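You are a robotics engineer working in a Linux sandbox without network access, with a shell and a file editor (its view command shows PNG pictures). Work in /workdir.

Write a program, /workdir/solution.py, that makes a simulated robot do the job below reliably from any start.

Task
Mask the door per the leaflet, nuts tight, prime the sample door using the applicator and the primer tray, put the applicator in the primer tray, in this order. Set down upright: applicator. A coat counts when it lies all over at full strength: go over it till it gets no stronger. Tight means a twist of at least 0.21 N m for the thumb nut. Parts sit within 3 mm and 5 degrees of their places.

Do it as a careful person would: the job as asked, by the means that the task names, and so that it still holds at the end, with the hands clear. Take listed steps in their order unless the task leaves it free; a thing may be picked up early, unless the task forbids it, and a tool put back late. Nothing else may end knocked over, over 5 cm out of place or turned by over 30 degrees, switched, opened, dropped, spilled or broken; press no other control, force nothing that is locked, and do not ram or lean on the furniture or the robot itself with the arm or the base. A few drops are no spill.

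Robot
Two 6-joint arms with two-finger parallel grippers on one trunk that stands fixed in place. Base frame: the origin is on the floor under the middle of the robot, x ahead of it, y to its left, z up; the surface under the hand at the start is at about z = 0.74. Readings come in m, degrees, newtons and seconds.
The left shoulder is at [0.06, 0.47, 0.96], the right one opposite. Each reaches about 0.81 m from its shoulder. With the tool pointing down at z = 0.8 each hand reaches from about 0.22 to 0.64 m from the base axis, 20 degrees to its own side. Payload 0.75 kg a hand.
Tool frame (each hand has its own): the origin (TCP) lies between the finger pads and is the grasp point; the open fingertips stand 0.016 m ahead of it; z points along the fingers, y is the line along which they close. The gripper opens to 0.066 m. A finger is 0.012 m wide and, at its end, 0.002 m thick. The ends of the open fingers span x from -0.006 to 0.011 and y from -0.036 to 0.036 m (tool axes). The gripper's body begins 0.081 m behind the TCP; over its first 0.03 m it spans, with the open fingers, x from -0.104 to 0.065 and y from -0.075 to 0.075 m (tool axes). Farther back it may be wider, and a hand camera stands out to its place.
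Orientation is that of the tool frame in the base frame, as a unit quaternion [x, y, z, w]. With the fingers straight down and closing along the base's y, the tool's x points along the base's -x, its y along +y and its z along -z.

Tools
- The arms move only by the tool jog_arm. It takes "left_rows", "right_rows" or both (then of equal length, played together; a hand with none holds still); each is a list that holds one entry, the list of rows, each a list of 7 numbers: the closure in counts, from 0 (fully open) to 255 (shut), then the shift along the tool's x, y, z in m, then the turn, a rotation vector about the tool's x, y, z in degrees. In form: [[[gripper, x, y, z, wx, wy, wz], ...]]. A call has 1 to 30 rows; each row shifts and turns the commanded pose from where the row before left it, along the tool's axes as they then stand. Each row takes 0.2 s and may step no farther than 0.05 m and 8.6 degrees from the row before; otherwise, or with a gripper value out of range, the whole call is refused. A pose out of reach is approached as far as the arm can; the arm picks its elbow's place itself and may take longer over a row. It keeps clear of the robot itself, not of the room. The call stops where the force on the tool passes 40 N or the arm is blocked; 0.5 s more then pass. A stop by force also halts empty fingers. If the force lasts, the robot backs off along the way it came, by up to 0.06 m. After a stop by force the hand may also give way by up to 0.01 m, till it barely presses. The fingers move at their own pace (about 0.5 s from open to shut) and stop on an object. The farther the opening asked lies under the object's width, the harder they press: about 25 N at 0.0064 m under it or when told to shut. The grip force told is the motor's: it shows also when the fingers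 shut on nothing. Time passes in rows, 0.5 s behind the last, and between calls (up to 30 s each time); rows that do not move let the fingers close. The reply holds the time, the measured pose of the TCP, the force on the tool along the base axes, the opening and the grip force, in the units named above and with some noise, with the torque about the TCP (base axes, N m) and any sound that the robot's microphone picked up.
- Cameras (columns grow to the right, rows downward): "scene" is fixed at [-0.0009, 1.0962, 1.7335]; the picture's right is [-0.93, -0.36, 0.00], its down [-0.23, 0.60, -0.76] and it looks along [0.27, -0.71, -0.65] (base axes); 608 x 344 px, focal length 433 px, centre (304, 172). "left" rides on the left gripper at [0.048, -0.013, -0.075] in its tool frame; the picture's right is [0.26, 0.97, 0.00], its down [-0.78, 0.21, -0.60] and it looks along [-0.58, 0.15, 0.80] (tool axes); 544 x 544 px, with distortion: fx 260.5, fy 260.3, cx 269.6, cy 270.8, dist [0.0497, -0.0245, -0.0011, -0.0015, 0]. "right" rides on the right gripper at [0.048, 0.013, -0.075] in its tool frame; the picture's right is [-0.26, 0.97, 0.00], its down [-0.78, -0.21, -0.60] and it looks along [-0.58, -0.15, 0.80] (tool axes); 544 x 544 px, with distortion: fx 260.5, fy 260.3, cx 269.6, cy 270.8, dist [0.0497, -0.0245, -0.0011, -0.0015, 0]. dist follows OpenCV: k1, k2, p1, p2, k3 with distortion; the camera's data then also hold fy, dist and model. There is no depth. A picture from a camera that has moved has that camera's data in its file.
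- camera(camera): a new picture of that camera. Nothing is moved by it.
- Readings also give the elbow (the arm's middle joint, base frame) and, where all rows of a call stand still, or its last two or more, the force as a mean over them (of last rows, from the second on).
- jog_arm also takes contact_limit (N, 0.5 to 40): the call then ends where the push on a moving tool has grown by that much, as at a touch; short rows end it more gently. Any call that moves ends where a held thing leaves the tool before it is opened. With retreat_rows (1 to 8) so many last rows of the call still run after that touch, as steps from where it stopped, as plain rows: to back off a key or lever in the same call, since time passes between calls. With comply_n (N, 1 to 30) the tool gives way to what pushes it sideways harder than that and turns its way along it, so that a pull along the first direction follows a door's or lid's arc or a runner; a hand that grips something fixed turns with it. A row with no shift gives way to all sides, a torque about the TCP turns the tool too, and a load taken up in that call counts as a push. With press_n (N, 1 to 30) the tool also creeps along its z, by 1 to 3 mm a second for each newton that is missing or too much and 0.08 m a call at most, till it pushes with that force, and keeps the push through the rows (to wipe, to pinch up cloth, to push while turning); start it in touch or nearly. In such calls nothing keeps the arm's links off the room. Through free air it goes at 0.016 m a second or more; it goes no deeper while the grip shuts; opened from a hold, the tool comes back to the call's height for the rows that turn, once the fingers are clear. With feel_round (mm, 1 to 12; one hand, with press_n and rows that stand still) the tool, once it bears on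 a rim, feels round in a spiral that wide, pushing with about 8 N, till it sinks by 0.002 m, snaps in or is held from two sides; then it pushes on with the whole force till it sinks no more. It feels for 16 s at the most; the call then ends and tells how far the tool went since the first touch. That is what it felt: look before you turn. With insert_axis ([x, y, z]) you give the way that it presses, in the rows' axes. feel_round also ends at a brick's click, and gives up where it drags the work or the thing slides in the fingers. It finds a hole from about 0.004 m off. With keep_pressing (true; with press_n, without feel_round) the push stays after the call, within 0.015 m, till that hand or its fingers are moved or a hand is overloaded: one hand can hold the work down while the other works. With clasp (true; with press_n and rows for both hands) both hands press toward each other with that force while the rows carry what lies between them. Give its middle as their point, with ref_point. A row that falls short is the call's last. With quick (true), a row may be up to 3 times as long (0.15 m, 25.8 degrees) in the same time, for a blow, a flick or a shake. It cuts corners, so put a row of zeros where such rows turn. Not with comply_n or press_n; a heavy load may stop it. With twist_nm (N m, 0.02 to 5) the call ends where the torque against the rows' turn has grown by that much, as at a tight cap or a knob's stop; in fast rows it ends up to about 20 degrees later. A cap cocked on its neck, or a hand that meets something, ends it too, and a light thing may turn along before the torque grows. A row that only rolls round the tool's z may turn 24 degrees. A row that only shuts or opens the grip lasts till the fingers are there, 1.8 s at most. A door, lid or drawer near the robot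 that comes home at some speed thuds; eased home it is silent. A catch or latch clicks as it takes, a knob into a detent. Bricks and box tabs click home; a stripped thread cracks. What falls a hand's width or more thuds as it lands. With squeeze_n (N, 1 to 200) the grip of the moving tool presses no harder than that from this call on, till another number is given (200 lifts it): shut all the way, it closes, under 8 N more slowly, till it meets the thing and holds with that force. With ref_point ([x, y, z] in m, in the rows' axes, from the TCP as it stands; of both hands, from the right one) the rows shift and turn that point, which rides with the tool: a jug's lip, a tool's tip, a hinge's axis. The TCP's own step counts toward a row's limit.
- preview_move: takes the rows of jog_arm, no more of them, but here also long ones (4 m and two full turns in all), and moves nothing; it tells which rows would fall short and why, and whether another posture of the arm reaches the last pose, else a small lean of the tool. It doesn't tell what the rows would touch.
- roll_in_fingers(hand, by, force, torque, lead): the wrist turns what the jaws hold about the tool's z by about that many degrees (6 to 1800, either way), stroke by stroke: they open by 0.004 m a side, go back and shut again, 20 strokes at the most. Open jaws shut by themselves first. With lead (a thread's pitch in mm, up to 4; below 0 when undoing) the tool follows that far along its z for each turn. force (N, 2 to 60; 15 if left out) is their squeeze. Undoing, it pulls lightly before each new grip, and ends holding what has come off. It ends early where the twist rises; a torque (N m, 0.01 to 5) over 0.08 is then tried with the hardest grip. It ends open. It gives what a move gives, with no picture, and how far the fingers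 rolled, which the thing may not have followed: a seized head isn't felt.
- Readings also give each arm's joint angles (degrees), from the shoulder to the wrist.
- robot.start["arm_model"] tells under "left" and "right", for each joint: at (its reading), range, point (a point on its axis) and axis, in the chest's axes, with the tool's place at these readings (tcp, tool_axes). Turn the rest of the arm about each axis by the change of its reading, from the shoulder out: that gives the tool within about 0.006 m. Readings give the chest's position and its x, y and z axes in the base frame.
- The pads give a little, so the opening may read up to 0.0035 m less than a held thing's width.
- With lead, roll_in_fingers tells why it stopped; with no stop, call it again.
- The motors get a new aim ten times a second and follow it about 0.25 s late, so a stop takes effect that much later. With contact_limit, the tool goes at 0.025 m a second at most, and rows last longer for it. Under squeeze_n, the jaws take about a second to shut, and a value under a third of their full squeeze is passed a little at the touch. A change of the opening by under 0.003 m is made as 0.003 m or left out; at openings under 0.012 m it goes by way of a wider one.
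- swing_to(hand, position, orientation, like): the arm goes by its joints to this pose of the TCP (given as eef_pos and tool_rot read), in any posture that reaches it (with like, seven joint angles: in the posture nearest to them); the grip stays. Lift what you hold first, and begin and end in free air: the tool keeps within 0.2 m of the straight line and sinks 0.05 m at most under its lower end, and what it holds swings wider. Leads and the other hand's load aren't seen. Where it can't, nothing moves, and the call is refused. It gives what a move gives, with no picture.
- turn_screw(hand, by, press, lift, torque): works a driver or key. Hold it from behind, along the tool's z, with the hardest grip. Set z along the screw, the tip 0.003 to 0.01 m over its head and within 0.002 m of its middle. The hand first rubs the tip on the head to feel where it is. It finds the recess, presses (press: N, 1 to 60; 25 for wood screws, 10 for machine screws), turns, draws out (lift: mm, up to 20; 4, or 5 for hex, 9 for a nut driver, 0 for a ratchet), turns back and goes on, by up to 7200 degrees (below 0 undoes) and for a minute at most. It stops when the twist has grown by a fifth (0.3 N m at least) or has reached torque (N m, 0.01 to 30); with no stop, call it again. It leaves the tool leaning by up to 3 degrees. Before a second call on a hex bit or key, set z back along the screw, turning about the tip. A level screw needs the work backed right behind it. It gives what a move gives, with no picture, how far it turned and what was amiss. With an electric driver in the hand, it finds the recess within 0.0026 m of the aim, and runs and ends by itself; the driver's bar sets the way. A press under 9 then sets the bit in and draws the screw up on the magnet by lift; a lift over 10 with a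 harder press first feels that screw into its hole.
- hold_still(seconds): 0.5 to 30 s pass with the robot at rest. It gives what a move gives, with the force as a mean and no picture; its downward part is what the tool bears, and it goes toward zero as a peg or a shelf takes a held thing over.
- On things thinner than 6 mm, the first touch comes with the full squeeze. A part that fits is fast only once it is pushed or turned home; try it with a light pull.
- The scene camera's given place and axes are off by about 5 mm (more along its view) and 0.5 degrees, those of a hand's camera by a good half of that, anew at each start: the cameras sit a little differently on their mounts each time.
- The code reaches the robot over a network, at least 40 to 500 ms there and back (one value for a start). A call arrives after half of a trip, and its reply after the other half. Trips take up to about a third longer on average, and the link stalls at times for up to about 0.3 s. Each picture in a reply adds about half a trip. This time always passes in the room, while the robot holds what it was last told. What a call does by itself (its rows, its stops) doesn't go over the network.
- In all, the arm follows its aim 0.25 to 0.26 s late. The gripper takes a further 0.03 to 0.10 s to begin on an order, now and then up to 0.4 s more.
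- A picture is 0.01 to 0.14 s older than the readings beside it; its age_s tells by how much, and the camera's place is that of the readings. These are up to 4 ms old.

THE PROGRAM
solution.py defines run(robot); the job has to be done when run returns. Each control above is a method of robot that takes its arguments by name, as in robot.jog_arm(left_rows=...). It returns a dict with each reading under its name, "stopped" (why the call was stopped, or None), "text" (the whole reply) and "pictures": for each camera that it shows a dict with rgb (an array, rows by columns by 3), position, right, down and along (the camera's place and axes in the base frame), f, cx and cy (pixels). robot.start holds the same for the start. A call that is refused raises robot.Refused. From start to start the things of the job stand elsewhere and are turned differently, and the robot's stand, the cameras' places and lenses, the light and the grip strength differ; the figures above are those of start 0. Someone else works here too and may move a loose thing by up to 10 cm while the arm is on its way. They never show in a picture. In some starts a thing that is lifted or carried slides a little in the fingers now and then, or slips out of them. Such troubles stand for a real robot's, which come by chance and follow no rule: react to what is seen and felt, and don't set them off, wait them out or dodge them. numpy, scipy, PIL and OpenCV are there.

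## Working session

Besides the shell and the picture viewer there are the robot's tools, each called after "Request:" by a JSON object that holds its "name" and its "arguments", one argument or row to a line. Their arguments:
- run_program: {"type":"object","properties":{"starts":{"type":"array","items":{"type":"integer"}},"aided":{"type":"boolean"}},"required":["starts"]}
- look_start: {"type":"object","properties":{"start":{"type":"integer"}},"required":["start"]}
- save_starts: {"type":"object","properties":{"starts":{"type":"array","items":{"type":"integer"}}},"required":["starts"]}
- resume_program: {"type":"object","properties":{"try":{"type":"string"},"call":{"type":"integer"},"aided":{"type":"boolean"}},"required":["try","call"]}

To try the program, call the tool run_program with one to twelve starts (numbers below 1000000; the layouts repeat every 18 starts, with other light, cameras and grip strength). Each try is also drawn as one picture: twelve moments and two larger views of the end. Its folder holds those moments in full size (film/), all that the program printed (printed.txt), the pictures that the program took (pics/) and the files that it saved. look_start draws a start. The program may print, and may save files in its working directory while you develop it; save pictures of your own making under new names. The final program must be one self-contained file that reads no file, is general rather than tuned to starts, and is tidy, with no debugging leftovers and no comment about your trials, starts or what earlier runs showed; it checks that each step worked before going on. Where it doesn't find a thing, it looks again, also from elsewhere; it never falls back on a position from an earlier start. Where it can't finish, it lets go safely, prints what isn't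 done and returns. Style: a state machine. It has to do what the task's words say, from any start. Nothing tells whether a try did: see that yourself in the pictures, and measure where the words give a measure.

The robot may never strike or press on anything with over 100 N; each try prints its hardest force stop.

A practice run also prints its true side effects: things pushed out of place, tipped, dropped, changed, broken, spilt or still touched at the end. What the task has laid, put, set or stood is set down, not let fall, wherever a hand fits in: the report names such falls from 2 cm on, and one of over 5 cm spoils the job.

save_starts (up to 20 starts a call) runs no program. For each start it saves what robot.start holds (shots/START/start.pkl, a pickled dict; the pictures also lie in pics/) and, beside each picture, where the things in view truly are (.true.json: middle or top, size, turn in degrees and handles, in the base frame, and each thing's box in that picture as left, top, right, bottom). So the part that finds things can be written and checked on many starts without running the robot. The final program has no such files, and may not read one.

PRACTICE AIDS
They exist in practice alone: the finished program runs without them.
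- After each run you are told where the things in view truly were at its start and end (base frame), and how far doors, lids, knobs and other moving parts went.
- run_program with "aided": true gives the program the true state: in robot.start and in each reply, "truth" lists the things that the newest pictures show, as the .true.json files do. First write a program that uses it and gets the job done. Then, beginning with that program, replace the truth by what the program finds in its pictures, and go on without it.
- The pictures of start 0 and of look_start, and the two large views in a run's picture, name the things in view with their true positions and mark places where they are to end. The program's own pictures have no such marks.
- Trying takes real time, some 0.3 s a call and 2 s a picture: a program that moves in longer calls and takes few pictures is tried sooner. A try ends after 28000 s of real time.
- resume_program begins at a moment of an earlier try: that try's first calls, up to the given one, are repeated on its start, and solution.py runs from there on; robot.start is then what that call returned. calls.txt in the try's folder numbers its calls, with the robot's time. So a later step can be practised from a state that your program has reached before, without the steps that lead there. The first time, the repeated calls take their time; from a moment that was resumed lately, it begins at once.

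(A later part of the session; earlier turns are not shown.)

```bash
cd /workdir; cat src/e_bench.py; cat dev/ed.py dev/mk2.sh dev/y_log.py dev/e50.py
```

```text
from d_arm import *


# ---------------------------------------------------------------- things and the room between them

class Grasp:
    """A way to hold a thing: the tool's pose in the thing's frame, and the thing's width there."""

    def __init__(self, kind, heading, lean, span, drawback):
        axes = pointing(heading, lean)
        self.tool = frame(axes, kind.grip - axes @ kind.pad)
        self.heading, self.lean, self.span = heading, lean, span
        self.opening = min(OPEN_WIDTH, span + 0.022)
        self.usual = -45 * DEG < lean < 60 * DEG  # the others are for a thing that has toppled
        self.cost = drawback + 0.5 * (lean / (45 * DEG)) ** 2 + 8 * (not self.usual)


class Kind:
    """A sort of thing. The pad point of the fingers goes to its grip point; it looks the same after a period.

    When it falls, it may topple by one of the given turns.
    """

    def __init__(self, name, count, shape, period, grip=None, pad=None, ways=(), topples=()):
        self.name, self.count, self.shape, self.period = name, count, shape, period
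        self.rests = [np.eye(4)]
        for turn in topples:
            points = shape.points @ turn.T
            self.rests.append(frame(turn, -np.r_[points.mean(0)[:2], points[:, 2].min()]))
        self.grip, self.pad = np.array(grip), np.array(pad)
        leans = range(-77, 78, 7) if topples else range(-42, 57, 7)
        self.grasps = sorted((Grasp(self, heading * DEG, lean * DEG, span, drawback) for heading, span, drawback in ways
                              for lean in leans), key=lambda grasp: grasp.cost)

    def alike(self, pose, period=None):
        """This pose turned about its upright by each number of periods."""
        return [pose @ frame(rot_z(turn)) for turn in np.arange(0, 359 * DEG, period or self.period or 20 * DEG)]


END = Kind('end shield', 2, END_SHIELD, 180 * DEG, (0, 0, 0.013), (0.003, 0, 0.012), [(0, 0.013, 0)])
SIDE = Kind('side shield', 2, SIDE_SHIELD, 360 * DEG, (0, HANDLE_Y, 0.015), (0.003, 0, 0.012),
            [(0, 0.014, 0), (180, 0.014, 0)])
THUMB_NUT = Kind('thumb nut', 2, NUT, 0, (0, 0, 0.0228), (0.002, 0, 0.008),
                 [(0, 0.0277, 0)], [rot_y(74 * DEG), rot_y(180 * DEG)])
PAD_TOOL = Kind('applicator', 1, APPLICATOR, 180 * DEG, (0, 0, 0.040), (0.003, 0, 0.004),
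                [(0, 0.022, 0), (90, 0.044, 0.3)], [rot_x(102 * DEG), rot_y(101 * DEG)])
PRIMER_TRAY = Kind('primer tray', 1, TRAY, 180 * DEG)
KINDS = (SIDE, END, PRIMER_TRAY, PAD_TOOL, THUMB_NUT)


class Thing:
    def __init__(self, kind, pose):
        self.kind, self.pose = kind, pose
        self.mounted = self.wet = False

    def solids(self):
        return [apply(self.pose, solid) for solid in self.kind.shape.solids]

    def boxes(self):
        return [(self.pose, low, high) for low, high in self.kind.shape.boxes]


class Space:
    """The room over the table that some boxes leave; each box is a pose with a low and a high corner."""

    def __init__(self, boxes):
        self.boxes = boxes
        self.axes = np.array([pose[:3, :3] for pose, _, _ in boxes])
        self.middles = np.array([apply(pose, np.add(low, high) / 2) for pose, low, high in boxes])
        self.halves = np.array([np.subtract(high, low) / 2 for _, low, high in boxes])
        self.extents = np.einsum('bij,bj->bi', np.abs(self.axes), self.halves) + 0.04

    def clearance(self, pose, points, table=True):
        """The least gap, up to 0.03, that these points leave beyond the room they want."""
        room, points = points[:, 3], apply(pose, points[:, :3])
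        gap = min(0.03, (points[:, 2] - room).min()) if table else 0.03
        near = ((self.middles + self.extents > points.min(0)) & (self.middles - self.extents < points.max(0))).all(1)
        for axes, middle, half in zip(self.axes[near], self.middles[near], self.halves[near]):
            beyond = np.abs((points - middle) @ axes) - half
            distance = np.linalg.norm(np.maximum(beyond, 0), axis=1) + np.minimum(beyond.max(1), 0)
            gap = min(gap, (distance - room).min())
        return gap


def fixed_boxes(base):
    """The jig with its door and posts, and the robot's own stand."""
    boxes = [(np.eye(4), (-0.120, -0.125, 0), (0.120, 0.125, 0.012)),
             (np.eye(4), (-0.098, -0.125, 0), (0.098, 0.125, DOOR_TOP)),
             (base, (-0.3, -0.6, 0.5), (0.19, 0.6, 0.82))]
    for x, y in itertools.product((-POST_X, POST_X), (-PIN_Y, 0, PIN_Y)):
        boxes += [(frame(at=(x, y, 0)), (-0.009, -0.009, 0), (0.009, 0.009, DOOR_TOP)),
                  (frame(at=(x, y, 0)), (-0.004, -0.004, 0), (0.004, 0.004, STUD_TOP))]
    return boxes


# ---------------------------------------------------------------- finding

TABLE_LOW, TABLE_HIGH = np.array([-0.23, -0.58]), np.array([0.40, 0.68])
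FLOORS = (0, PRIMER_TOP, PANEL_TOP, DOOR_TOP + 2 * PLATE, STUD_TOP)
LEVEL, ASKEW = (0.001, 0.005, 0.005), (0.008, 0.15, 0.15)  # how far the height and the tilt of a guess may be off
CLEAR_FIT = 0.65


def filled(shape, pose, views):
    """The share of a shape's visible area that has its colour."""
    right = total = 0
    for view in views:
        area = ~grown(~view.cover([apply(pose, s) for s in shape.solids]), 3) & ~view.hidden(shape.colour)
        if shape.colour == 'black':
            area &= ~view.cover([apply(pose, shape.face)])
        if shape.colour == 'orange':  # where it gleams, it looks like wood or paler
            area &= view.masks['orange'] | ~view.masks['wood'] & (view.rgb[..., 0] < 245)
        right, total = right + (area & view.masks[shape.colour]).sum(), total + area.sum()
    return (right + 20) / (total + 20)


def refit(kind, guess, views, reaches=(16, 8, 4, 3), doubt=LEVEL):
    """The fit of a thing that rests near this pose, or None if the views do not show it there."""
    turning = 0.2 if kind.period or guess[2, 2] < 0.9 else 1e-4
    fit = Fit(kind.shape, guess, views, [0.02, 0.02, *doubt, turning], reaches)
    fill = filled(kind.shape, fit.pose, views)
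    fit.quality = fit.share * fill
    return fit if fit.sound and fill > 0.65 else None


def clearest(views, point, count):
    """The nearest views that show this point."""
    def shows(view):
        pixel, depth = view.project(point)
        return depth > 0.05 and sample(view.blind.astype(np.float32), pixel[None, None], 1)[0, 0] < 0.5

    return sorted(filter(shows, views), key=lambda view: np.linalg.norm(view.pose[:3, 3] - point))[:count]


def likely_places(kind, views, rest, low=TABLE_LOW, high=TABLE_HIGH):
    """Poses at which the views may show a thing of this kind: the resting pose, shifted and turned on its level."""
    colour, points, level = kind.shape.colour, np.concatenate(kind.shape.solids), kind.shape.prisms[0][2]
    yaws, count = (np.arange(0, 180, 4) * DEG, 5) if kind.period else ([0.0], 16)
    turns = np.arange(0, max(kind.period - DEG, DEG), 180 * DEG)
    if kind is PRIMER_TRAY:
        colour, level, turns = 'pale', PRIMER_TOP, (0, 90 * DEG)
        points = np.c_[rectangle(0.096, 0.086), [level] * 4]
    if rest[2, 2] < 0.9:
        count, turns = 5, np.arange(8) * 45 * DEG
    polygon = cv2.convexHull(np.float32(apply(rest, points)[:, :2]))[:, 0]
    places = best_places(views, colour, polygon, apply(rest, level * UP)[2], low, high, yaws, count)
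    return [place @ frame(rot_z(turn)) @ rest for score, place in places if score > 0.25 for turn in turns]


def leaflet_boxes(views):
    """The leaflet leans back from the pale strip at its foot."""
    _, foot = best_places(views, 'pale', rectangle(0.012, 0.42), 0.006, (0.15, -0.42), (0.36, 0.42),
                          np.arange(-20, 21, 2) * DEG, 1)[0]
    return [(foot @ frame(rot_y(27 * DEG)), (-0.012, -0.23, 0), (0.1, 0.23, 0.31))]


# ---------------------------------------------------------------- planning

REGRASP_COST = 2.8
CRUISE_HEIGHT = 0.068  # clears any loose thing, wherever it may have been moved


def effort(read):
    """Grows as joints come near their limits."""
    if read is None:
        return np.inf
    margin = np.minimum(read - JOINT_LOW, JOINT_HIGH - read) / DEG
    return (np.exp(-margin / 12) + 2 * np.exp(-margin / 4)).sum()


def backed_off(tool):
    return shifted(tool, 0.02 * UP - 0.045 * tool[:3, 2])


def strain_at(arm, tool):
    """How awkward it is to work with the tool at this pose; infinite where the arm cannot."""
    cost = effort(arm.solve(tool)) if tool[2, 2] < -0.3 else np.inf
    return cost if cost < np.inf and arm.solve(shifted(tool, 0.03 * UP)) is not None else np.inf


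def tightness(tool, opening, space):
    """How cramped the open hand is on its way to this pose; infinite where it would touch something."""
    hand, back = hand_points(opening), backed_off(tool)
    gap = space.clearance(tool, hand)
    if gap > 0.001:
        gap = min(gap, space.clearance((tool + back) / 2, hand), space.clearance(back, hand))
    return np.exp(-gap / 0.003) if gap > 0.001 else np.inf


def cheapest(options, surcharge):
    """Of options that begin with their cost, the one that costs least with its surcharge; None if none will do."""
    best = (np.inf,)
    for option in sorted(options, key=lambda option: option[0]):
        if option[0] >= best[0]:
            break
        total = option[0] + surcharge(*option[1:])
        if total < best[0]:
            best = (total, *option[1:])
    return best if best[0] < np.inf else None


class Station:
    """Where a thing is to be worked with: choices, each a list of its poses that all have to be within reach."""

    def __init__(self, choices, space):
        self.choices, self.space = choices, space
        self.known = {}

    def best(self, arm, grasp):
        """The cost and the poses of the choice that is easiest with this arm and grasp."""
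        if (arm, grasp) not in self.known:
            options = [(max(strain_at(arm, pose @ grasp.tool) for pose in poses), poses) for poses in self.choices]
            self.known[arm, grasp] = cheapest(options, lambda poses: max(
                tightness(pose @ grasp.tool, grasp.opening, self.space) for pose in poses)) or (np.inf, None)
        return self.known[arm, grasp]


def best_leg(arms, kind, stations, later=()):
    """Cost, arm and grasp that serve these stations best without letting go, and the later ones if they can."""
    best = np.inf, None, None
    for grasp, arm in itertools.product(kind.grasps, arms):
        cost = grasp.cost
        for station, most in [(s, np.inf) for s in stations] + [(s, REGRASP_COST) for s in later]:
            if cost < best[0]:
                cost += min(most, station.best(arm, grasp)[0])
        if cost < best[0]:
            best = cost, arm, grasp
    return best


def sighted(arm, axes, target, distance):
    """The tool's pose with these axes at which its camera sees the target past the fingers."""
    return frame(axes, target - axes @ (arm.mount[:3, 3] + distance * np.array([-0.28, 0, 0.96])))


def viewpoint(arm, space, target, distance, lean=10 * DEG, swerve=0.0):
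    """A free pose for a look at the target, as near as can be to this lean and this swerve from the arm's line."""
    options = []
    for more, turn in itertools.product(np.arange(-20, 46, 10) * DEG, np.arange(-80, 81, 20) * DEG):
        tool = sighted(arm, pointing(arm.bearing(target) + swerve + turn, lean + more), target, distance)
        options.append((effort(arm.solve(tool)) + more ** 2 + 0.5 * turn ** 2, tool))
    best = cheapest(options, lambda tool: 0 if space.clearance(tool, hand_points(OPEN_WIDTH)) > 0.025 else np.inf)


def route(arm, goal, space, points):
    """The lowest way to a pose on which these points of the tool and its load stay clear, as joint readings.

    Next to a tight start or goal it may be as tight as there.
    """
    def between(first, last):
        count = 3 + int(np.abs(last - first).max() / (2.5 * DEG))
        return [arm.tool_at(read) for read in np.linspace(first, last, count)]

    def lowest(tool):
        return apply(tool, points[:, :3])[:, 2].min()

    def clear(tool, widening):
        wanted = [gap + widening * max(0, np.linalg.norm((tool - end)[:2, 3]) - 0.03) for end, gap in ends]
        return space.clearance(tool, points) >= min(0.02, *wanted)

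    ends = [(tool, space.clearance(tool, points) - 0.002) for tool in (arm.tool, goal)]
    last = arm.nearest(goal, 4 * DEG)
    if last is None:
        raise Trouble(f'the {arm.name} arm does not reach')
    hang = max(end[2, 3] - lowest(end) for end, _ in ends)
    for widening, height in itertools.product((0.2, 0.05, 0), np.arange(CRUISE_HEIGHT + hang, 0.42, 0.012)):
        up, over = (arm.nearest(shifted(end, (height - end[2, 3]) * UP), 4 * DEG) if end[2, 3] < height else read
                    for (end, _), read in zip(ends, (arm.read, last)))
        if up is not None and over is not None and min(map(lowest, between(up, over))) > CRUISE_HEIGHT - 0.006:
            legs = [(a, b) for a, b in itertools.pairwise([arm.read, up, over, last]) if a is not b]
            if all(clear(tool, widening) for leg in legs for tool in between(*leg)):
                return [stop for _, stop in legs]
    raise Trouble(f'there is no free way for the {arm.name} arm')
def sub(path, old, new, n=1):
    s=open(path).read(); assert s.count(old)>=1,(path,old)
    if n==1: assert s.count(old)==1,(path,old,s.count(old))
    open(path,'w').write(s.replace(old,new))
def between(path,start,end,new):
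    s=open(path).read(); assert s.count(start)==1,(path,start,s.count(start)); a=s.index(start); b=s.index(end,a) if end else len(s)
    open(path,'w').write(s[:a]+new+s[b:])
A,B,C,D,E,F,G=['/workdir/src/%s.py'%n for n in 'a_geo b_shapes c_eye d_arm e_bench f_cell g_job'.split()]
Y='/workdir/dev/y_log.py'
#!/bin/bash
# concatenate source modules (and an experiment) into one program
cd /workdir; cat "$@" | grep -v -E '^from [a-z]_[a-z]+ import' > solution.py
from g_job import *
import pickle,time,builtins,traceback,faulthandler
np.set_printoptions(precision=2,suppress=True,linewidth=200)
def yaw_of(pose): return np.arctan2(pose[1,0],pose[0,0])
KN={k.name:k for k in KINDS}
MM=np.repeat([1000,1/DEG],3); LOG=[]; REP=[]; CALLS=[0]; T0=time.time(); SIM=[0]
_OUT=open('out.txt','w')
def say(*a): builtins.print('%4d'%CALLS[0],*[round(float(x),3) if isinstance(x,(float,np.floating)) else x for x in a],file=_OUT,flush=True)
def print(*a): say('!!',*a); builtins.print(*a)
class Spy:
    def __init__(s,robot): s.r=robot; s.start=robot.start; s.Refused=robot.Refused
    def __getattr__(s,k):
        f=getattr(s.r,k)
        def g(**kw):
            CALLS[0]+=1; faulthandler.dump_traceback_later(4000,exit=True,file=_OUT); r=f(**kw); faulthandler.dump_traceback_later(3000,exit=True,file=_OUT); SIM[0]=r.get('time_s',SIM[0])
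            if k!='camera': REP.append(dict({q:v for q,v in r.items() if q not in('pictures','text')},n=CALLS[0],kw=kw))
            if r.get('stopped'): say('STOP',r['stopped'][:130],[r[a+'_contact_force'] for a in('left','right') if a+'_rows' in kw])
            for l in r['text'].split('\n'):
                if 'sound' in l or 'heard' in l: say('SOUND',l)
            return r
        return g
def wrap(owner,name,after):
    f=owner[name] if isinstance(owner,dict) else getattr(owner,name)
    def g(*a,**kw): return after(f,*a,**kw)
    if isinstance(owner,dict): owner[name]=g
    else: setattr(owner,name,g)
def _look(f,a):
    v=f(a); LOG.append(dict(rgb=cv2.imencode('.jpg',v.rgb,[1,97,cv2.IMWRITE_JPEG_SAMPLING_FACTOR,cv2.IMWRITE_JPEG_SAMPLING_FACTOR_444])[1],pose=v.pose,focal=v.focal,centre=v.centre,cast=a.cast,blind=np.packbits(v.blind),arm=a.name,tool=a.tool_at(v.read),n=CALLS[0],width=a.width,load=a.load and a.load.kind.name,hold=a.hold)); v.log=LOG[-1]; return v
wrap(Arm,'look',_look)
FITS=[]; ALL=[]
def _fit(f,s,*a,**kw): f(s,*a,**kw); FITS[:]=[s]; ALL.append(s)
wrap(Fit,'__init__',_fit)
def fs(): s=FITS[0]; return '%d %.2f %.2f'%(s.count,s.share,getattr(s,'quality',-1))
def _check(f,c,t,*a):
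    p=t.pose; ALL.clear(); r=f(c,t,*a); FITS[:]=ALL[:1]; say('  check',t.kind.name,change_of(p,t.pose)*MM if r else 'GONE',fs()); return r
wrap(Cell,'check',_check)
def _hold(f,c,a):
    h=a.hold; ALL.clear(); r=f(c,a); FITS[:]=sorted(ALL,key=lambda x:-x.count)[:1]
    if a.load: say('  hold',change_of(inverse(h),inverse(a.hold))*MM,h is not a.hold,fs(),'w',a.width,'at',a.load.pose[:3,3]*1000)
    return r
wrap(Cell,'look',_hold)
def _take(f,c,a,t,g):
    say('take',t.kind.name,a.name,'lean',round(g.lean/DEG),'head',round(g.heading/DEG),'at',t.pose[:3,3]*1000,round(yaw_of(t.pose)/DEG)); f(c,a,t,g); say('  miss',change_of(g.tool,a.hold)*MM,'grip',a.reply[a.name+'_grip_force'])
wrap(Cell,'take',_take)
def _set(f,c,a,p):
    say('set_down',p[:3,3]*1000,round(yaw_of(p)/DEG)); f(c,a,p)
wrap(Cell,'set_down',_set)
def _rel(f,c,a):
    say('  release at',(a.tool@inverse(a.hold))[:3,3]*1000); f(c,a)
wrap(Cell,'release',_rel)
def _stock(f,c):
    for v in c.views: v.log['pose']=v.pose; v.log['stock']=CALLS[0]
    r=f(c); say('stock complete',r,' | '.join('%s %d %d %d %d tilt %d'%(t.kind.name[:5],*t.pose[:3,3]*1000,yaw_of(t.pose)/DEG,np.arccos(min(1,t.pose[2,2]))/DEG) for t in c.things if not t.mounted)); return r
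wrap(Cell,'take_stock',_stock)
def _locate(f,c,k,v,g,d,*w):
    t=time.process_time(); r=f(c,k,v,g,d,*w)
    if len(v)>1: say('  locate',k.name,'askew' if d is ASKEW or len(g)>100 else '',len(g),'cpu %.0f'%(time.process_time()-t),' | '.join('%d %d %d t%d n%d q%.2f'%(*x.pose[:3,3]*1000,np.arccos(min(1,x.pose[2,2]))/DEG,x.count,x.quality) for x in r[:5]))
    return r
wrap(Cell,'locate',_locate)
def _settle(f,a,goal,*r,**kw):
    n=CALLS[0]; ok=f(a,goal,*r,**kw)
    if not ok: say('  unsettled',change_of(goal,a.tool)*MM)
    return ok
wrap(Arm,'settle',_settle)
G=globals()
def _sits(f,c,a,s,p):
    r=f(c,a,s,p); say('  sits',r,s.offsets(p.pose).ravel()*1000,fs()); return r
wrap(G,'sits',_sits)
def _sp(f,c,n):
    a,g,h=r=f(c,n); say('  strokes',a.name,round(g.lean/DEG),round(h[0]/DEG),round(h[-1]/DEG)); return r
wrap(G,'stroke_plan',_sp)
def _stroke(f,a,n,g,h,goal):
    z=n.pose[2,3]; s=fs(); p=a.tool; t=f(a,n,g,h,goal); d=change_of(p@frame(at=THUMB_NUT.pad),a.tool@frame(at=THUMB_NUT.pad))*MM
    say('  stroke z %.1f'%(z*1000),s,'turn %.0f'%-d[5],'drift',d[:3],'twist',t,'w',a.width); return t
wrap(G,'stroke',_stroke)
def _cw(f,c,a):
    r=f(c,a); say('  coat\n',r.reshape(4,5)); return r
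wrap(G,'coat_warmth',_cw)
class Pk(pickle.Pickler):
    def persistent_id(s,o):
        if isinstance(o,Spy): return ('robot',)
        if isinstance(o,Kind): return ('kind',o.name)
        if isinstance(o,Grasp): return [('grasp',k.name,i) for k in KINDS for i,g in enumerate(k.grasps) if g is o][0]
        if isinstance(o,State): return ('state',o.name)
        if isinstance(o,type) and o.__name__ in('Job','Cell','Arm','Thing','Seat','View'): return ('class',o.__name__)
        if isinstance(o,dict) and 'pictures' in o and o['pictures']: return ('reply',{k:v for k,v in o.items() if k!='pictures'})
def flush(): pickle.dump(LOG,open('log.pkl','wb')); pickle.dump(REP,open('rep.pkl','wb'))
def save(job):
    if job.cell and not job.cell.views: Pk(open('state_%04d.pkl'%CALLS[0],'wb')).dump(job)
def restore(robot,path):
    spy=Spy(robot)
    class Un(pickle.Unpickler):
        def persistent_load(s,p): return {'robot':lambda:spy,'kind':lambda:KN[p[1]],'grasp':lambda:KN[p[1]].grasps[p[2]],'state':lambda:State[p[1]],'class':lambda:G[p[1]],'reply':lambda:p[1]}[p[0]]()
    CALLS[0]=int(path[-8:-4]); return Un(open('/workdir/runs/'+path,'rb')).load()
def drive(job,until=lambda job:False):
    try:
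        while job.state is not State.DONE and not until(job):
            save(job); say('==',job.state.name,'real %.0f cpu %.0f sim %.0f'%(time.time()-T0,time.process_time(),SIM[0])); job.step()
            flush()
        say('== END real %.0f cpu %.0f sim %.0f'%(time.time()-T0,time.process_time(),SIM[0]))
    except Exception: say(traceback.format_exc()); raise
    finally: flush(); faulthandler.cancel_dump_traceback_later()
def run(robot):
    import resource
    drive(Job(Spy(robot))); say('== RSS',resource.getrusage(resource.RUSAGE_SELF).ru_maxrss//1024)
from y_log import *
def shot(job,label):
    cell=job.cell; arm=cell.holder(); coat_warmth(cell,arm); say('SHOT',label); flush()
def run(robot):
    job=restore(robot,'032_start99/state_0469.pkl'); cell=job.cell; app=job.the(PAD_TOOL)
    def raster():
        arm,(middle,*c)=cell.fetch(app,[wipe_station(cell,app)],[job.tray_station()])
        cell.hover(arm,middle,0.02)
        path=[]
        for k,t in enumerate(np.linspace(0,1,5)):
            a,b=c[0]*(1-t)+c[1]*t,c[3]*(1-t)+c[2]*t
            path+=[a,b][::1 if k%2==0 else -1]
        rub(cell,arm,[middle,*path,*path[::-1][1:]])
    shot(job,'before')
    raster(); shot(job,'raster no dip')
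    raster(); shot(job,'raster no dip 2')
    job.dip(); raster(); shot(job,'raster after dip')
    job.wipe(); shot(job,'loops after dip')
    job.dip(); job.wipe(); shot(job,'loops after dip 3')
    flush()
```

```bash
cd /workdir; ls runs | tail -30; sed -n '/== TIGHTEN/,$p' runs/034_start112/out.txt | head -60; cat runs/034_start112/printed.txt
```

```text
031_start84
031_start85
031_start86
031_start87
031_start89
032_start100
032_start101
032_start90
032_start91
032_start92
032_start93
032_start94
032_start95
032_start96
032_start97
032_start98
032_start99
033_start99
034_start102
034_start103
034_start104
034_start105
034_start106
034_start107
034_start108
034_start109
034_start110
034_start111
034_start112
034_start113
 245 == TIGHTEN real 861 cpu 68 sim 602
 245   strokes left 14 41 -109
 252   unsettled [-1.53  0.97 -4.44  0.14  0.01 -0.55]
 254   stroke z 44.4 41 0.89 -1.00 turn 149 drift [ 1.43 -1.85  5.92] twist 0.019 w 0.027
 257 !! tighten: the fingers have slipped off the thumb nut
 257 == RECOVER real 911 cpu 71 sim 650
 259 == SURVEY real 916 cpu 71 sim 656
 284   locate primer tray  11 cpu 1 15 -359 -2 t1 n572 q0.66 | 11 -354 4 t1 n379 q0.35
 284   locate applicator  3 cpu 0 3 -495 0 t0 n70 q0.96
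 284 stock complete True prime 15 -359 -2 173 tilt 1 | appli 3 -495 0 130 tilt 0
 284 == TIGHTEN real 966 cpu 76 sim 694
 284   strokes left 14 41 -109
 291   unsettled [-2.75  0.8  -5.28 -0.02  0.49 -0.03]
 293 !! tighten: the fingers have slipped off the thumb nut
 293 == RECOVER real 998 cpu 78 sim 730
 295 == SURVEY real 1002 cpu 78 sim 736
 320   locate primer tray  11 cpu 1 13 -359 -1 t1 n599 q0.62
 320   locate applicator  3 cpu 0 3 -495 0 t0 n135 q0.98
 320 stock complete True prime 13 -359 -1 173 tilt 1 | appli 3 -495 0 130 tilt 0
 320 == TIGHTEN real 1052 cpu 83 sim 774
 320   strokes left 14 41 -109
 327 !! tighten: the fingers have slipped off the thumb nut
 327 == RECOVER real 1081 cpu 86 sim 804
 329 == SURVEY real 1085 cpu 86 sim 810
 354   locate primer tray  11 cpu 1 13 -359 -1 t1 n542 q0.66
 354   locate applicator  3 cpu 0 3 -495 0 t0 n135 q0.99
 354 stock complete True prime 13 -359 -1 173 tilt 1 | appli 3 -495 0 130 tilt 0
 354 == TIGHTEN real 1130 cpu 91 sim 849
 354   strokes left 14 41 -109
 360 !! tighten: the fingers have slipped off the thumb nut
 360 == RECOVER real 1153 cpu 93 sim 877
 362 == SURVEY real 1157 cpu 93 sim 883
 387   locate primer tray  11 cpu 1 15 -359 -2 t1 n593 q0.70 | 11 -354 4 t1 n382 q0.35
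 387   locate applicator  3 cpu 0 3 -495 0 t0 n133 q0.99
 387 stock complete True prime 15 -359 -2 173 tilt 1 | appli 3 -495 0 130 tilt 0
 387 == TIGHTEN real 1204 cpu 98 sim 922
 387   strokes left 14 41 -109
 394 !! tighten: the fingers have slipped off the thumb nut
 394 == RECOVER real 1231 cpu 100 sim 952
 396 == SURVEY real 1237 cpu 100 sim 958
 421   locate primer tray  11 cpu 1 15 -359 -2 t1 n572 q0.67 | 11 -354 4 t1 n379 q0.37
 421   locate applicator  3 cpu 0 3 -495 0 t1 n137 q0.99
 421 stock complete True prime 15 -359 -2 173 tilt 1 | appli 3 -495 0 130 tilt 1
 421 == TIGHTEN real 1286 cpu 105 sim 996
 421   strokes left 14 41 -109
 428 !! tighten: the fingers have slipped off the thumb nut
 428 == GIVE_UP real 1310 cpu 107 sim 1027
 428 == FINISH real 1310 cpu 107 sim 1027
 429 !! not done: tightening the far thumb nut
 429 !! not done: tightening the near thumb nut
 429 !! not done: priming the door
 429 !! not done: putting the applicator in the tray
 429 == END real 1315 cpu 107 sim 1033
 429 == RSS 269
mount: the left arm was stopped: stopped in row 7 (left hand): the held thing left the tool; the commanded pose is now the measured one
tighten: the fingers have slipped off the thumb nut
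tighten: the fingers have slipped off the thumb nut
tighten: the fingers have slipped off the thumb nut
tighten: the fingers have slipped off the thumb nut
tighten: the fingers have slipped off the thumb nut
tighten: the fingers have slipped off the thumb nut
not done: tightening the far thumb nut
not done: tightening the near thumb nut
not done: priming the door
not done: putting the applicator in the tray
```

```bash
cd /workdir; for r in runs/034_start10[2-9] runs/034_start11[0-3]; do echo $r; grep -A6 'strokes' $r/out.txt | grep -v '^--' | cut -c1-150; done | head -200
```

```text
runs/034_start102
 210   strokes left 14 45 -115
 215   stroke z 44.0 44 0.96 -1.00 turn 159 drift [ 0.45  1.12 -0.54] twist 0.004 w 0.027
 219   stroke z 43.4 46 1.00 -1.00 turn 159 drift [ 0.68  2.29 -0.27] twist 0.078 w 0.026
 224   stroke z 42.9 46 0.98 -1.00 turn 159 drift [ 0.64  0.4  -0.77] twist 0.051 w 0.027
 227   stroke z 42.2 44 0.94 -1.00 turn 159 drift [ 1.48 -0.32 -0.64] twist 0.035 w 0.027
 231   stroke z 42.1 46 0.98 -1.00 turn 159 drift [ 1.46 -1.09 -0.31] twist 0.03 w 0.026
 234   stroke z 41.4 46 0.98 -1.00 turn 159 drift [ 2.06  0.95 -0.1 ] twist 0.002 w 0.027
 283   strokes left 0 54 -156
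 288   stroke z 44.3 38 0.90 -1.00 turn -150 drift [-0.43 -0.03  0.18] twist 0.03 w 0.026
 292   stroke z 44.0 38 0.90 -1.00 turn -150 drift [ 0.04  0.48 -0.49] twist -0.01 w 0.026
 296   stroke z 43.2 39 0.93 -1.00 turn -150 drift [-0.61  0.17 -0.52] twist -0.029 w 0.026
 300   stroke z 42.6 38 0.90 -1.00 turn -150 drift [-0.99  0.44 -0.67] twist 0.139 w 0.026
 305   stroke z 41.4 39 0.91 -1.00 turn -150 drift [ 0.33 -0.03 -0.74] twist 0.119 w 0.026
 309   stroke z 41.6 42 0.98 -1.00 turn -150 drift [ 0.39 -0.72 -0.58] twist 0.128 w 0.026
runs/034_start103
 217   strokes left 35 26 -104
 223   stroke z 44.4 43 0.90 -1.00 turn 130 drift [-1.19 -1.04 -0.37] twist -0.057 w 0.026
 228   stroke z 43.7 41 0.84 -1.00 turn 129 drift [-0.21  0.67 -0.16] twist -0.053 w 0.026
 233   stroke z 43.4 40 0.80 -1.00 turn 130 drift [-1.11 -0.86 -1.11] twist -0.098 w 0.027
 236   stroke z 43.2 40 0.80 -1.00 turn 130 drift [ 1.22  1.12 -0.12] twist -0.098 w 0.027
 241   stroke z 42.5 41 0.82 -1.00 turn 129 drift [ 0.07  0.16 -0.52] twist -0.007 w 0.026
 244   stroke z 41.8 42 0.84 -1.00 turn 130 drift [ 1.55  0.01 -0.33] twist -0.092 w 0.027
 304   strokes left 0 50 -160
 310   stroke z 43.5 39 0.89 -1.00 turn -150 drift [ 0.98  0.02 -0.65] twist -0.023 w 0.027
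 314   stroke z 43.0 38 0.90 -1.00 turn -150 drift [-0.73 -1.15 -0.65] twist 0.023 w 0.027
 318   stroke z 42.3 38 0.90 -1.00 turn -150 drift [-0.94 -1.27 -0.47] twist -0.0 w 0.027
 322   stroke z 41.2 36 0.88 -1.00 turn -150 drift [-0.11  0.13 -0.57] twist 0.098 w 0.027
 326   stroke z 40.8 39 0.93 -1.00 turn -150 drift [-0.43  0.43 -0.38] twist 0.088 w 0.026
 330   stroke z 39.8 40 0.95 -1.00 turn -150 drift [ 0.56  1.28 -1.08] twist 0.089 w 0.026
runs/034_start104
 252   strokes left 14 40 -110
 258   stroke z 43.4 46 1.00 -1.00 turn 150 drift [ 0.6  -1.49  0.04] twist 0.002 w 0.026
 262   stroke z 43.4 44 0.94 -1.00 turn 149 drift [-0.9   0.05 -0.44] twist -0.008 w 0.026
 266   stroke z 42.8 46 0.98 -1.00 turn 150 drift [ 0.14  0.03 -0.34] twist -0.064 w 0.026
 270   stroke z 42.4 39 0.83 -1.00 turn 149 drift [ 2.12  2.13 -0.25] twist 0.025 w 0.026
 273   stroke z 42.0 41 0.87 -1.00 turn 149 drift [ 2.8   1.03 -0.33] twist -0.064 w 0.026
 276   stroke z 41.4 43 0.93 -1.00 turn 149 drift [ 1.25  1.17 -0.99] twist -0.006 w 0.026
 343   strokes left 0 54 -156
 348   stroke z 43.5 38 0.88 -1.00 turn -150 drift [ 0.21  0.91 -1.32] twist -0.031 w 0.027
 352   stroke z 43.0 38 0.88 -1.00 turn -150 drift [-1.01 -0.88 -0.72] twist 0.041 w 0.026
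 357   stroke z 42.3 38 0.88 -1.00 turn -151 drift [ 0.59  1.42 -1.16] twist 0.131 w 0.026
 362   unsettled [ 1.55 -1.12  2.2  -0.33 -0.36 -0.04]
 364   stroke z 41.6 38 0.86 -1.00 turn -150 drift [-0.68  1.64 -1.3 ] twist 0.106 w 0.026
 368   stroke z 40.7 39 0.91 -1.00 turn -151 drift [ 1.74 -0.5  -0.67] twist 0.102 w 0.026
runs/034_start105
 233   strokes left 7 44 -126
 241   stroke z 44.0 38 0.84 -1.00 turn 169 drift [-0.56 -0.16 -0.6 ] twist 0.056 w 0.026
 244   stroke z 43.5 40 0.89 -1.00 turn 169 drift [ 1.66  1.4  -0.91] twist 0.009 w 0.027
 248   stroke z 42.6 36 0.82 -1.00 turn 170 drift [-0.28 -0.06 -0.38] twist 0.007 w 0.027
 251   stroke z 42.2 38 0.84 -1.00 turn 169 drift [-0.13  1.32 -2.8 ] twist 0.047 w 0.026
 254   stroke z 41.4 40 0.89 -1.00 turn 169 drift [ 0.59  0.74 -1.2 ] twist 0.024 w 0.027
 258   stroke z 41.1 39 0.93 -1.00 turn 170 drift [-0.53  1.31 -0.51] twist 0.055 w 0.027
 316   strokes left 0 45 -165
 322   stroke z 44.5 38 0.86 -1.00 turn -151 drift [-0.11 -1.12 -0.68] twist 0.13 w 0.027
 326   stroke z 44.0 36 0.84 -1.00 turn -150 drift [-0.29 -1.35 -0.37] twist -0.009 w 0.027
 331   stroke z 43.3 37 0.84 -1.00 turn -150 drift [ 1.31 -1.13 -0.28] twist -0.01 w 0.027
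 336   stroke z 42.3 37 0.88 -1.00 turn -150 drift [ 1.88  1.85 -0.62] twist 0.002 w 0.027
 341   stroke z 41.7 39 0.89 -1.00 turn -150 drift [-0.57 -1.96 -0.23] twist 0.131 w 0.027
 346   stroke z 41.0 37 0.86 -1.00 turn -150 drift [ 1.21  1.16 -0.92] twist -0.012 w 0.027
runs/034_start106
 209   strokes left 35 15 -105
 216   unsettled [-0.5   1.79 -2.06  0.3   0.16 -0.5 ]
 218   stroke z 44.7 43 0.86 -1.00 turn 118 drift [ 0.87 -0.59  1.81] twist 0.038 w 0.026
 223   stroke z 44.6 44 0.90 -1.00 turn 120 drift [-0.78  0.68 -0.69] twist 0.028 w 0.026
 227   stroke z 44.1 43 0.86 -1.00 turn 118 drift [0.65 2.02 0.2 ] twist 0.126 w 0.026
 230   stroke z 43.6 46 0.92 -1.00 turn 119 drift [0.83 1.75 0.11] twist 0.157 w 0.026
 233   stroke z 43.4 45 0.90 -1.00 turn 119 drift [ 1.27  1.66 -0.01] twist -0.076 w 0.026
 364   strokes left 0 43 -167
 370   stroke z 43.4 38 0.90 -1.00 turn -150 drift [-0.23  0.99 -1.25] twist 0.101 w 0.026
 374   stroke z 42.4 39 0.93 -1.00 turn -151 drift [-0.48  0.84 -1.33] twist 0.149 w 0.026
 378   stroke z 41.6 36 0.86 -1.00 turn -150 drift [-1.15  1.3  -1.02] twist 0.082 w 0.026
 383   stroke z 41.3 37 0.93 -1.00 turn -151 drift [-1.93  1.43 -1.09] twist 0.117 w 0.026
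 387   stroke z 40.7 38 0.90 -1.00 turn -151 drift [ 0.43  1.74 -0.82] twist 0.089 w 0.026
 391   stroke z 39.6 39 0.93 -1.00 turn -151 drift [ 0.79  2.11 -1.02] twist 0.09 w 0.026
runs/034_start107
 212   strokes left 42 5 -75
 218   stroke z 44.5 44 0.86 -1.00 turn 79 drift [ 0.16  0.6  -0.06] twist -0.238 w 0.027
 221   stroke z 44.3 46 0.90 -1.00 turn 80 drift [-0.97 -1.29  0.47] twist -0.16 w 0.026
 224   stroke z 44.3 41 0.82 -1.00 turn 80 drift [-0.71 -0.34  0.14] twist -0.228 w 0.026
 227   stroke z 44.1 44 0.86 -1.00 turn 80 drift [-1.04 -0.95 -0.11] twist -0.251 w 0.027
 230   stroke z 43.6 42 0.82 -1.00 turn 80 drift [-0.08 -1.54 -0.05] twist -0.084 w 0.027
 235   stroke z 43.4 43 0.83 -1.00 turn 80 drift [-0.21  0.09  0.17] twist -0.151 w 0.026
 337   strokes left 0 56 -154
 342   stroke z 43.9 38 0.88 -1.00 turn -150 drift [-3.14 -0.84 -0.97] twist 0.109 w 0.027
 346   stroke z 43.4 38 0.88 -1.00 turn -150 drift [-2.35 -0.68 -0.65] twist 0.031 w 0.026
 351   stroke z 42.5 38 0.88 -1.00 turn -151 drift [-0.6  -0.57  0.04] twist 0.053 w 0.026
 355   stroke z 41.6 36 0.86 -1.00 turn -150 drift [-2.02  0.01 -0.41] twist 0.08 w 0.026
 359   stroke z 40.9 38 0.88 -1.00 turn -150 drift [-1.04  0.49 -0.71] twist 0.119 w 0.026
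 363   stroke z 40.1 38 0.93 -1.00 turn -150 drift [-1.35  0.92 -0.69] twist 0.149 w 0.026
 474   strokes left 0 56 -154
 480   stroke z 36.0 37 0.88 -1.00 turn 49 drift [-1.46 -0.75 -1.1 ] twist 0.21 w 0.027
 483   stroke z 36.2 37 0.86 -1.00 turn 43 drift [-0.99 -2.27 -0.08] twist 0.2 w 0.027
 486   stroke z 36.1 38 0.90 -1.00 turn 36 drift [-1.76 -0.1   0.55] twist 0.339 w 0.027
 489   stroke z 36.4 40 0.95 -1.00 turn 49 drift [-0.98 -1.53  0.05] twist 0.151 w 0.027
 492   stroke z 36.1 38 0.90 -1.00 turn 43 drift [ 0.03 -1.15  1.03] twist 0.169 w 0.027
 495   stroke z 36.1 39 0.89 -1.00 turn 37 drift [-0.36 -1.86  0.19] twist 0.231 w 0.027
runs/034_start108
 268   strokes right 42 65 15
 273   stroke z 44.8 45 0.87 -1.00 turn 50 drift [-0.28  0.75 -0.38] twist -0.15 w 0.026
 276   stroke z 44.9 41 0.80 -1.00 turn 50 drift [ 0.61 -0.33 -0.2 ] twist -0.175 w 0.027
 279   stroke z 44.4 44 0.86 -1.00 turn 50 drift [ 1.97  0.88 -0.06] twist -0.263 w 0.026
 284   stroke z 44.7 42 0.81 -1.00 turn 49 drift [-1.39 -0.3   0.3 ] twist -0.197 w 0.026
 287   stroke z 44.4 46 0.88 -1.00 turn 50 drift [ 1.04 -0.32 -0.34] twist -0.136 w 0.027
 291   stroke z 44.1 41 0.79 -1.00 turn 50 drift [-0.45  1.21 -0.19] twist -0.159 w 0.027
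 456   strokes right 0 159 -51
 462   unsettled [ 0.37  0.48 -0.65  0.12 -0.34  0.07]
 464   stroke z 44.0 40 0.93 -1.00 turn -150 drift [-0.7   0.46  0.27] twist 0.01 w 0.026
 470   stroke z 43.7 41 0.95 -1.00 turn -150 drift [-0.82  0.1  -0.93] twist -0.01 w 0.026
 474   stroke z 42.8 37 0.88 -1.00 turn -150 drift [ 1.46 -0.61 -0.45] twist 0.108 w 0.026
 478   stroke z 42.0 35 0.85 -1.00 turn -150 drift [ 2.82 -1.18 -0.28] twist 0.08 w 0.026
 483   stroke z 41.6 39 0.89 -1.00 turn -151 drift [-0.44 -0.43 -0.72] twist 0.069 w 0.026
runs/034_start109
 202   strokes left 0 75 -135
 208   stroke z 43.6 36 0.82 -1.00 turn -150 drift [ 0.1  -2.   -0.29] twist 0.07 w 0.027
 212   stroke z 42.9 36 0.82 -1.00 turn -150 drift [-0.67 -1.7  -0.85] twist 0.079 w 0.027
 216   stroke z 42.5 35 0.81 -1.00 turn -150 drift [-1.39 -1.75 -1.11] twist 0.069 w 0.027
 220   stroke z 41.7 36 0.84 -1.00 turn -150 drift [-1.68 -1.28 -1.01] twist 0.089 w 0.027
 224   stroke z 40.7 35 0.81 -1.00 turn -150 drift [-1.89 -2.1  -1.02] twist 0.031 w 0.027
 228   stroke z 40.1 36 0.84 -1.00 turn -151 drift [-2.03 -2.37 -0.67] twist 0.07 w 0.027
 287   strokes left 0 60 -150
 293   stroke z 43.6 39 0.93 -1.00 turn -150 drift [-0.22  0.93 -0.84] twist 0.031 w 0.027
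 297   stroke z 42.9 34 0.85 -1.00 turn -150 drift [-2.19  0.57 -0.72] twist 0.021 w 0.026
 301   stroke z 42.2 36 0.90 -1.00 turn -151 drift [-2.45  0.19 -0.94] twist 0.128 w 0.026
 305   stroke z 41.5 36 0.90 -1.00 turn -150 drift [-2.04  1.67 -0.89] twist 0.118 w 0.026
 310   stroke z 40.9 39 0.93 -1.00 turn -151 drift [ 0.32  1.19 -0.77] twist 0.08 w 0.026
 314   stroke z 40.2 38 0.88 -1.00 turn -150 drift [ 0.2  -0.24 -0.74] twist 0.12 w 0.026
runs/034_start110
 223   strokes left 0 67 -143
 229   stroke z 44.5 37 0.84 -1.00 turn -150 drift [-0.08  0.8  -0.41] twist 0.07 w 0.027
 233   stroke z 43.7 38 0.86 -1.00 turn -150 drift [ 1.06  1.54 -0.43] twist 0.058 w 0.027
 237   stroke z 43.2 38 0.86 -1.00 turn -150 drift [ 0.99  2.81 -0.67] twist 0.03 w 0.027
 241   stroke z 42.1 36 0.84 -1.00 turn -150 drift [ 0.44  1.73 -0.46] twist 0.039 w 0.027
 246   stroke z 41.5 39 0.89 -1.00 turn -151 drift [ 2.35  0.58 -0.71] twist 0.077 w 0.026
 250   stroke z 40.9 39 0.89 -1.00 turn -150 drift [ 0.08 -0.88 -0.59] twist 0.059 w 0.026
 286   strokes left 0 48 -162
 291   stroke z 43.9 39 0.93 -1.00 turn -151 drift [-0.91 -0.99  0.18] twist 0.13 w 0.026
 295   stroke z 43.6 36 0.86 -1.00 turn -150 drift [-0.58 -0.19 -0.52] twist 0.087 w 0.026
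 299   stroke z 42.7 37 0.88 -1.00 turn -150 drift [-0.91 -0.27 -0.59] twist 0.051 w 0.026
 303   stroke z 42.0 38 0.90 -1.00 turn -151 drift [-0.35 -0.22 -0.29] twist 0.143 w 0.026
 307   stroke z 41.5 36 0.90 -1.00 turn -150 drift [-1.1   1.36 -0.58] twist 0.129 w 0.026
 311   stroke z 40.8 36 0.90 -1.00 turn -150 drift [-1.61  0.39 -0.59] twist 0.158 w 0.026
runs/034_start111
 233   strokes left 42 5 -75
 239   stroke z 44.5 39 0.76 -1.00 turn 79 drift [0.87 0.73 0.02] twist -0.131 w 0.027
 243   stroke z 44.5 37 0.73 -1.00 turn 79 drift [0.92 1.38 0.32] twist -0.23 w 0.027
 246   stroke z 44.0 37 0.73 -1.00 turn 80 drift [ 0.47  1.07 -0.03] twist -0.036 w 0.026
 250   stroke z 43.8 38 0.78 -1.00 turn 80 drift [0.04 0.52 0.34] twist -0.294 w 0.026
 254   stroke z 43.2 41 0.79 -1.00 turn 79 drift [ 0.06 -0.15 -0.06] twist -0.15 w 0.027
 257   stroke z 43.2 36 0.71 -1.00 turn 80 drift [-0.28 -0.05 -0.15] twist -0.258 w 0.027
 345   strokes left 0 56 -154
 351   stroke z 43.2 38 0.88 -1.00 turn -150 drift [-0.03 -0.32 -0.76] twist 0.08 w 0.027
 357   stroke z 42.8 40 0.93 -1.00 turn -151 drift [ 0.6   0.87 -0.84] twist 0.109 w 0.027
 361   stroke z 42.0 40 0.93 -1.00 turn -150 drift [ 0.41  1.06 -0.88] twist 0.108 w 0.027
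 365   stroke z 41.4 38 0.88 -1.00 turn -150 drift [-0.34  0.52 -0.91] twist 0.108 w 0.027
 369   stroke z 40.4 39 0.91 -1.00 turn -150 drift [-0.39  1.39 -1.14] twist 0.107 w 0.027
 373   stroke z 39.8 40 0.95 -1.00 turn -150 drift [ 0.09  1.38 -0.82] twist 0.011 w 0.027
runs/034_start112
 245   strokes left 14 41 -109
 252   unsettled [-1.53  0.97 -4.44  0.14  0.01 -0.55]
 254   stroke z 44.4 41 0.89 -1.00 turn 149 drift [ 1.43 -1.85  5.92] twist 0.019 w 0.027
 257 !! tighten: the fingers have slipped off the thumb nut
 257 == RECOVER real 911 cpu 71 sim 650
 259 == SURVEY real 916 cpu 71 sim 656
 284   locate primer tray  11 cpu 1 15 -359 -2 t1 n572 q0.66 | 11 -354 4 t1 n379 q0.35
 284   strokes left 14 41 -109
 291   unsettled [-2.75  0.8  -5.28 -0.02  0.49 -0.03]
 293 !! tighten: the fingers have slipped off the thumb nut
 293 == RECOVER real 998 cpu 78 sim 730
 295 == SURVEY real 1002 cpu 78 sim 736
 320   locate primer tray  11 cpu 1 13 -359 -1 t1 n599 q0.62
 320   locate applicator  3 cpu 0 3 -495 0 t0 n135 q0.98
 320   strokes left 14 41 -109
 327 !! tighten: the fingers have slipped off the thumb nut
 327 == RECOVER real 1081 cpu 86 sim 804
 329 == SURVEY real 1085 cpu 86 sim 810
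 354   locate primer tray  11 cpu 1 13 -359 -1 t1 n542 q0.66
 354   locate applicator  3 cpu 0 3 -495 0 t0 n135 q0.99
 354 stock complete True prime 13 -359 -1 173 tilt 1 | appli 3 -495 0 130 tilt 0
 354   strokes left 14 41 -109
 360 !! tighten: the fingers have slipped off the thumb nut
 360 == RECOVER real 1153 cpu 93 sim 877
 362 == SURVEY real 1157 cpu 93 sim 883
 387   locate primer tray  11 cpu 1 15 -359 -2 t1 n593 q0.70 | 11 -354 4 t1 n382 q0.35
 387   locate applicator  3 cpu 0 3 -495 0 t0 n133 q0.99
 387 stock complete True prime 15 -359 -2 173 tilt 1 | appli 3 -495 0 130 tilt 0
 387   strokes left 14 41 -109
 394 !! tighten: the fingers have slipped off the thumb nut
 394 == RECOVER real 1231 cpu 100 sim 952
 396 == SURVEY real 1237 cpu 100 sim 958
 421   locate primer tray  11 cpu 1 15 -359 -2 t1 n572 q0.67 | 11 -354 4 t1 n379 q0.37
 421   locate applicator  3 cpu 0 3 -495 0 t1 n137 q0.99
 421 stock complete True prime 15 -359 -2 173 tilt 1 | appli 3 -495 0 130 tilt 1
 421   strokes left 14 41 -109
 428 !! tighten: the fingers have slipped off the thumb nut
 428 == GIVE_UP real 1310 cpu 107 sim 1027
 428 == FINISH real 1310 cpu 107 sim 1027
 429 !! not done: tightening the far thumb nut
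 429 !! not done: tightening the near thumb nut
 429 !! not done: priming the door
```

```bash
cd /workdir; cp -r src dev/src_v7; grep -n -B8 -A3 'not where' runs/034_start105/out.txt | cut -c1-160; cat dev/show.sh; ls dev/*.py | tr '\n' ' '; cat dev/t43.py | head -40
```

```text
4-  68   locate end shield  5 cpu 2 7 198 -1 t0 n707 q0.98 | 29 -282 0 t0 n815 q0.97
5-  68   locate primer tray  10 cpu 3 158 -306 -1 t0 n721 q0.62
6-  68   locate applicator  3 cpu 1 -75 -488 0 t0 n343 q0.94
7-  68   locate thumb nut  16 cpu 1 -50 -275 0 t0 n217 q0.96 | -74 -345 0 t0 n229 q0.93
8-  68 stock complete True side  -28 284 -2 -2 tilt 2 | side  60 453 -2 21 tilt 1 | end s 7 198 -1 0 tilt 0 | end s 29 -282 0 91 tilt 0 | prime 158 -306 -1 169 
9-  68 == MOUNT real 271 cpu 45 sim 138
10-  68 take end shield left lean -7 head 0 at [  7.69 198.39  -1.39] 1
11-  71   check end shield GONE 89 0.57 0.47
12:  71 !! mount: the end shield is not where it was
13-  71 == RECOVER real 290 cpu 47 sim 162
14-  73 == SURVEY real 294 cpu 47 sim 168
15-  98   locate side shield  12 cpu 3 -27 284 -1 t1 n682 q0.89 | 60 453 -2 t1 n846 q0.78
--
144- 397   check applicator [-0.17 -0.55  0.68 -0.03 -0.89 -0.18] 77 0.88 0.87
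145- 399   check applicator [-0.15 -0.29 -0.13 -0.19  0.04  0.  ] 63 0.79 0.78
146- 403   hold [ 0.25  0.26  0.1  -0.05 -0.03 -0.04] True 58 0.89 -1.00 w 0.023 at [ -75.82 -487.33   31.87]
147- 403   miss [-0.36  0.32  0.82 -0.03  0.3  -0.33] grip 32.6
148- 406   hold [-1.45  0.19  2.7   0.19 -3.45  0.26] True 51 0.93 -1.00 w 0.023 at [ 157.04 -305.65   50.28]
149- 408   hold [-0.06  0.02  0.08 -0.11 -0.18  0.08] True 52 0.95 -1.00 w 0.023 at [ 158.99 -307.26   41.78]
150- 409   hold [-0.02 -0.03  0.01  0.1   0.02  0.01] True 50 0.93 -1.00 w 0.023 at [ 159.02 -307.25   41.78]
151- 409   check primer tray GONE 61 0.56 0.36
152: 409 !! dip: the primer tray is not where it was
153- 409 == RECOVER real 1337 cpu 89 sim 1084
154- 411   hold [ 0.1  -0.01 -0.11 -0.02  0.13  0.03] True 58 0.94 -1.00 w 0.023 at [ 159.92 -307.24   72.47]
155- 414   hold [ 0.19 -0.09 -0.16 -0.02  0.05 -0.11] True 52 0.93 -1.00 w 0.023 at [  30.2  -262.19   29.24]
#!/bin/bash
# compact view of a run's log
cat /workdir/runs/$1/out.txt | grep -v "  miss " | grep -v "  check.*\]" | awk '/stroke z/{ if ($4+0>37.3) next } {print}' | sed 's/(the readings are from after the stop).*//; s/the force on the tool passed its limit at//; s/ -1.00 / /; s/; the commanded pose is now the measured one//' | grep -v "${2:-XXXX}" | cut -c1-170
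dev/base.py dev/e2.py dev/e3.py dev/e4.py dev/e41.py dev/e42.py dev/e43.py dev/e44.py dev/e45.py dev/e46.py dev/e50.py dev/ed.py dev/kin.py dev/lay.py dev/m1.py dev/m10.py dev/m11.py dev/m12.py dev/m13.py dev/m14.py dev/m15.py dev/m2.py dev/m3.py dev/m4.py dev/m5.py dev/m6.py dev/m7.py dev/m8.py dev/m9.py dev/off.py dev/p1.py dev/p2.py dev/p3.py dev/plot.py dev/t1.py dev/t10.py dev/t11.py dev/t12.py dev/t13.py dev/t14.py dev/t15.py dev/t16.py dev/t17.py dev/t18.py dev/t19.py dev/t2.py dev/t20.py dev/t21.py dev/t22.py dev/t23.py dev/t24.py dev/t25.py dev/t26.py dev/t27.py dev/t28.py dev/t29.py dev/t3.py dev/t30.py dev/t31.py dev/t32.py dev/t33.py dev/t34.py dev/t35.py dev/t4.py dev/t40.py dev/t41.py dev/t42.py dev/t43.py dev/t44.py dev/t45.py dev/t46.py dev/t47.py dev/t48.py dev/t5.py dev/t6.py dev/t7.py dev/t8.py dev/t9.py dev/util.py dev/vis.py dev/x1.py dev/x10.py dev/x11.py dev/x12.py dev/x13.py dev/x14.py dev/x15.py dev/x2.py dev/x3.py dev/x4.py dev/x5.py dev/x6.py dev/x7.py dev/x8.py dev/x9.py dev/x_cal.py dev/x_coat.py dev/x_log.py dev/y_log.py dev/z_drop.py dev/z_drop2.py from util import *
from g_job import *
import re
ims=[]
for s in sys.argv[1:]:
  L=pickle.load(open(f'../runs/{s}/log.pkl','rb')); txt=open(f'../runs/{s}/out.txt').read()
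  ns=[int(m) for m in re.findall(r'(\d+)\s+coat',txt)]
  for d in L:
    if d['n'] in ns:
        v=unpack(d); P=d['tool']@inverse(d['hold']); 
        g=np.stack(np.meshgrid(np.linspace(0.05,-0.05,200),np.linspace(0.08,-0.08,320),[PANEL_TOP],indexing='ij'),-1)[:,:,0]
        im=cv2.GaussianBlur(sample(v.rgb,v.project(g)[0],0,cv2.INTER_CUBIC)*v.balance,(0,0),1.5)
        w=np.log((im[...,0]+1)/(im[...,2]+1))
        im=cv2.applyColorMap(np.clip((w+0.05)/0.25*255,0,255).astype(np.uint8),cv2.COLORMAP_VIRIDIS)
        cv2.putText(im,'%s %d yaw %d'%(s[9:],d['n'],np.arctan2(P[1,0],P[0,0])/DEG),(3,14),0,.5,(0,0,255)); ims.append(im)
grid(ims,5)
```

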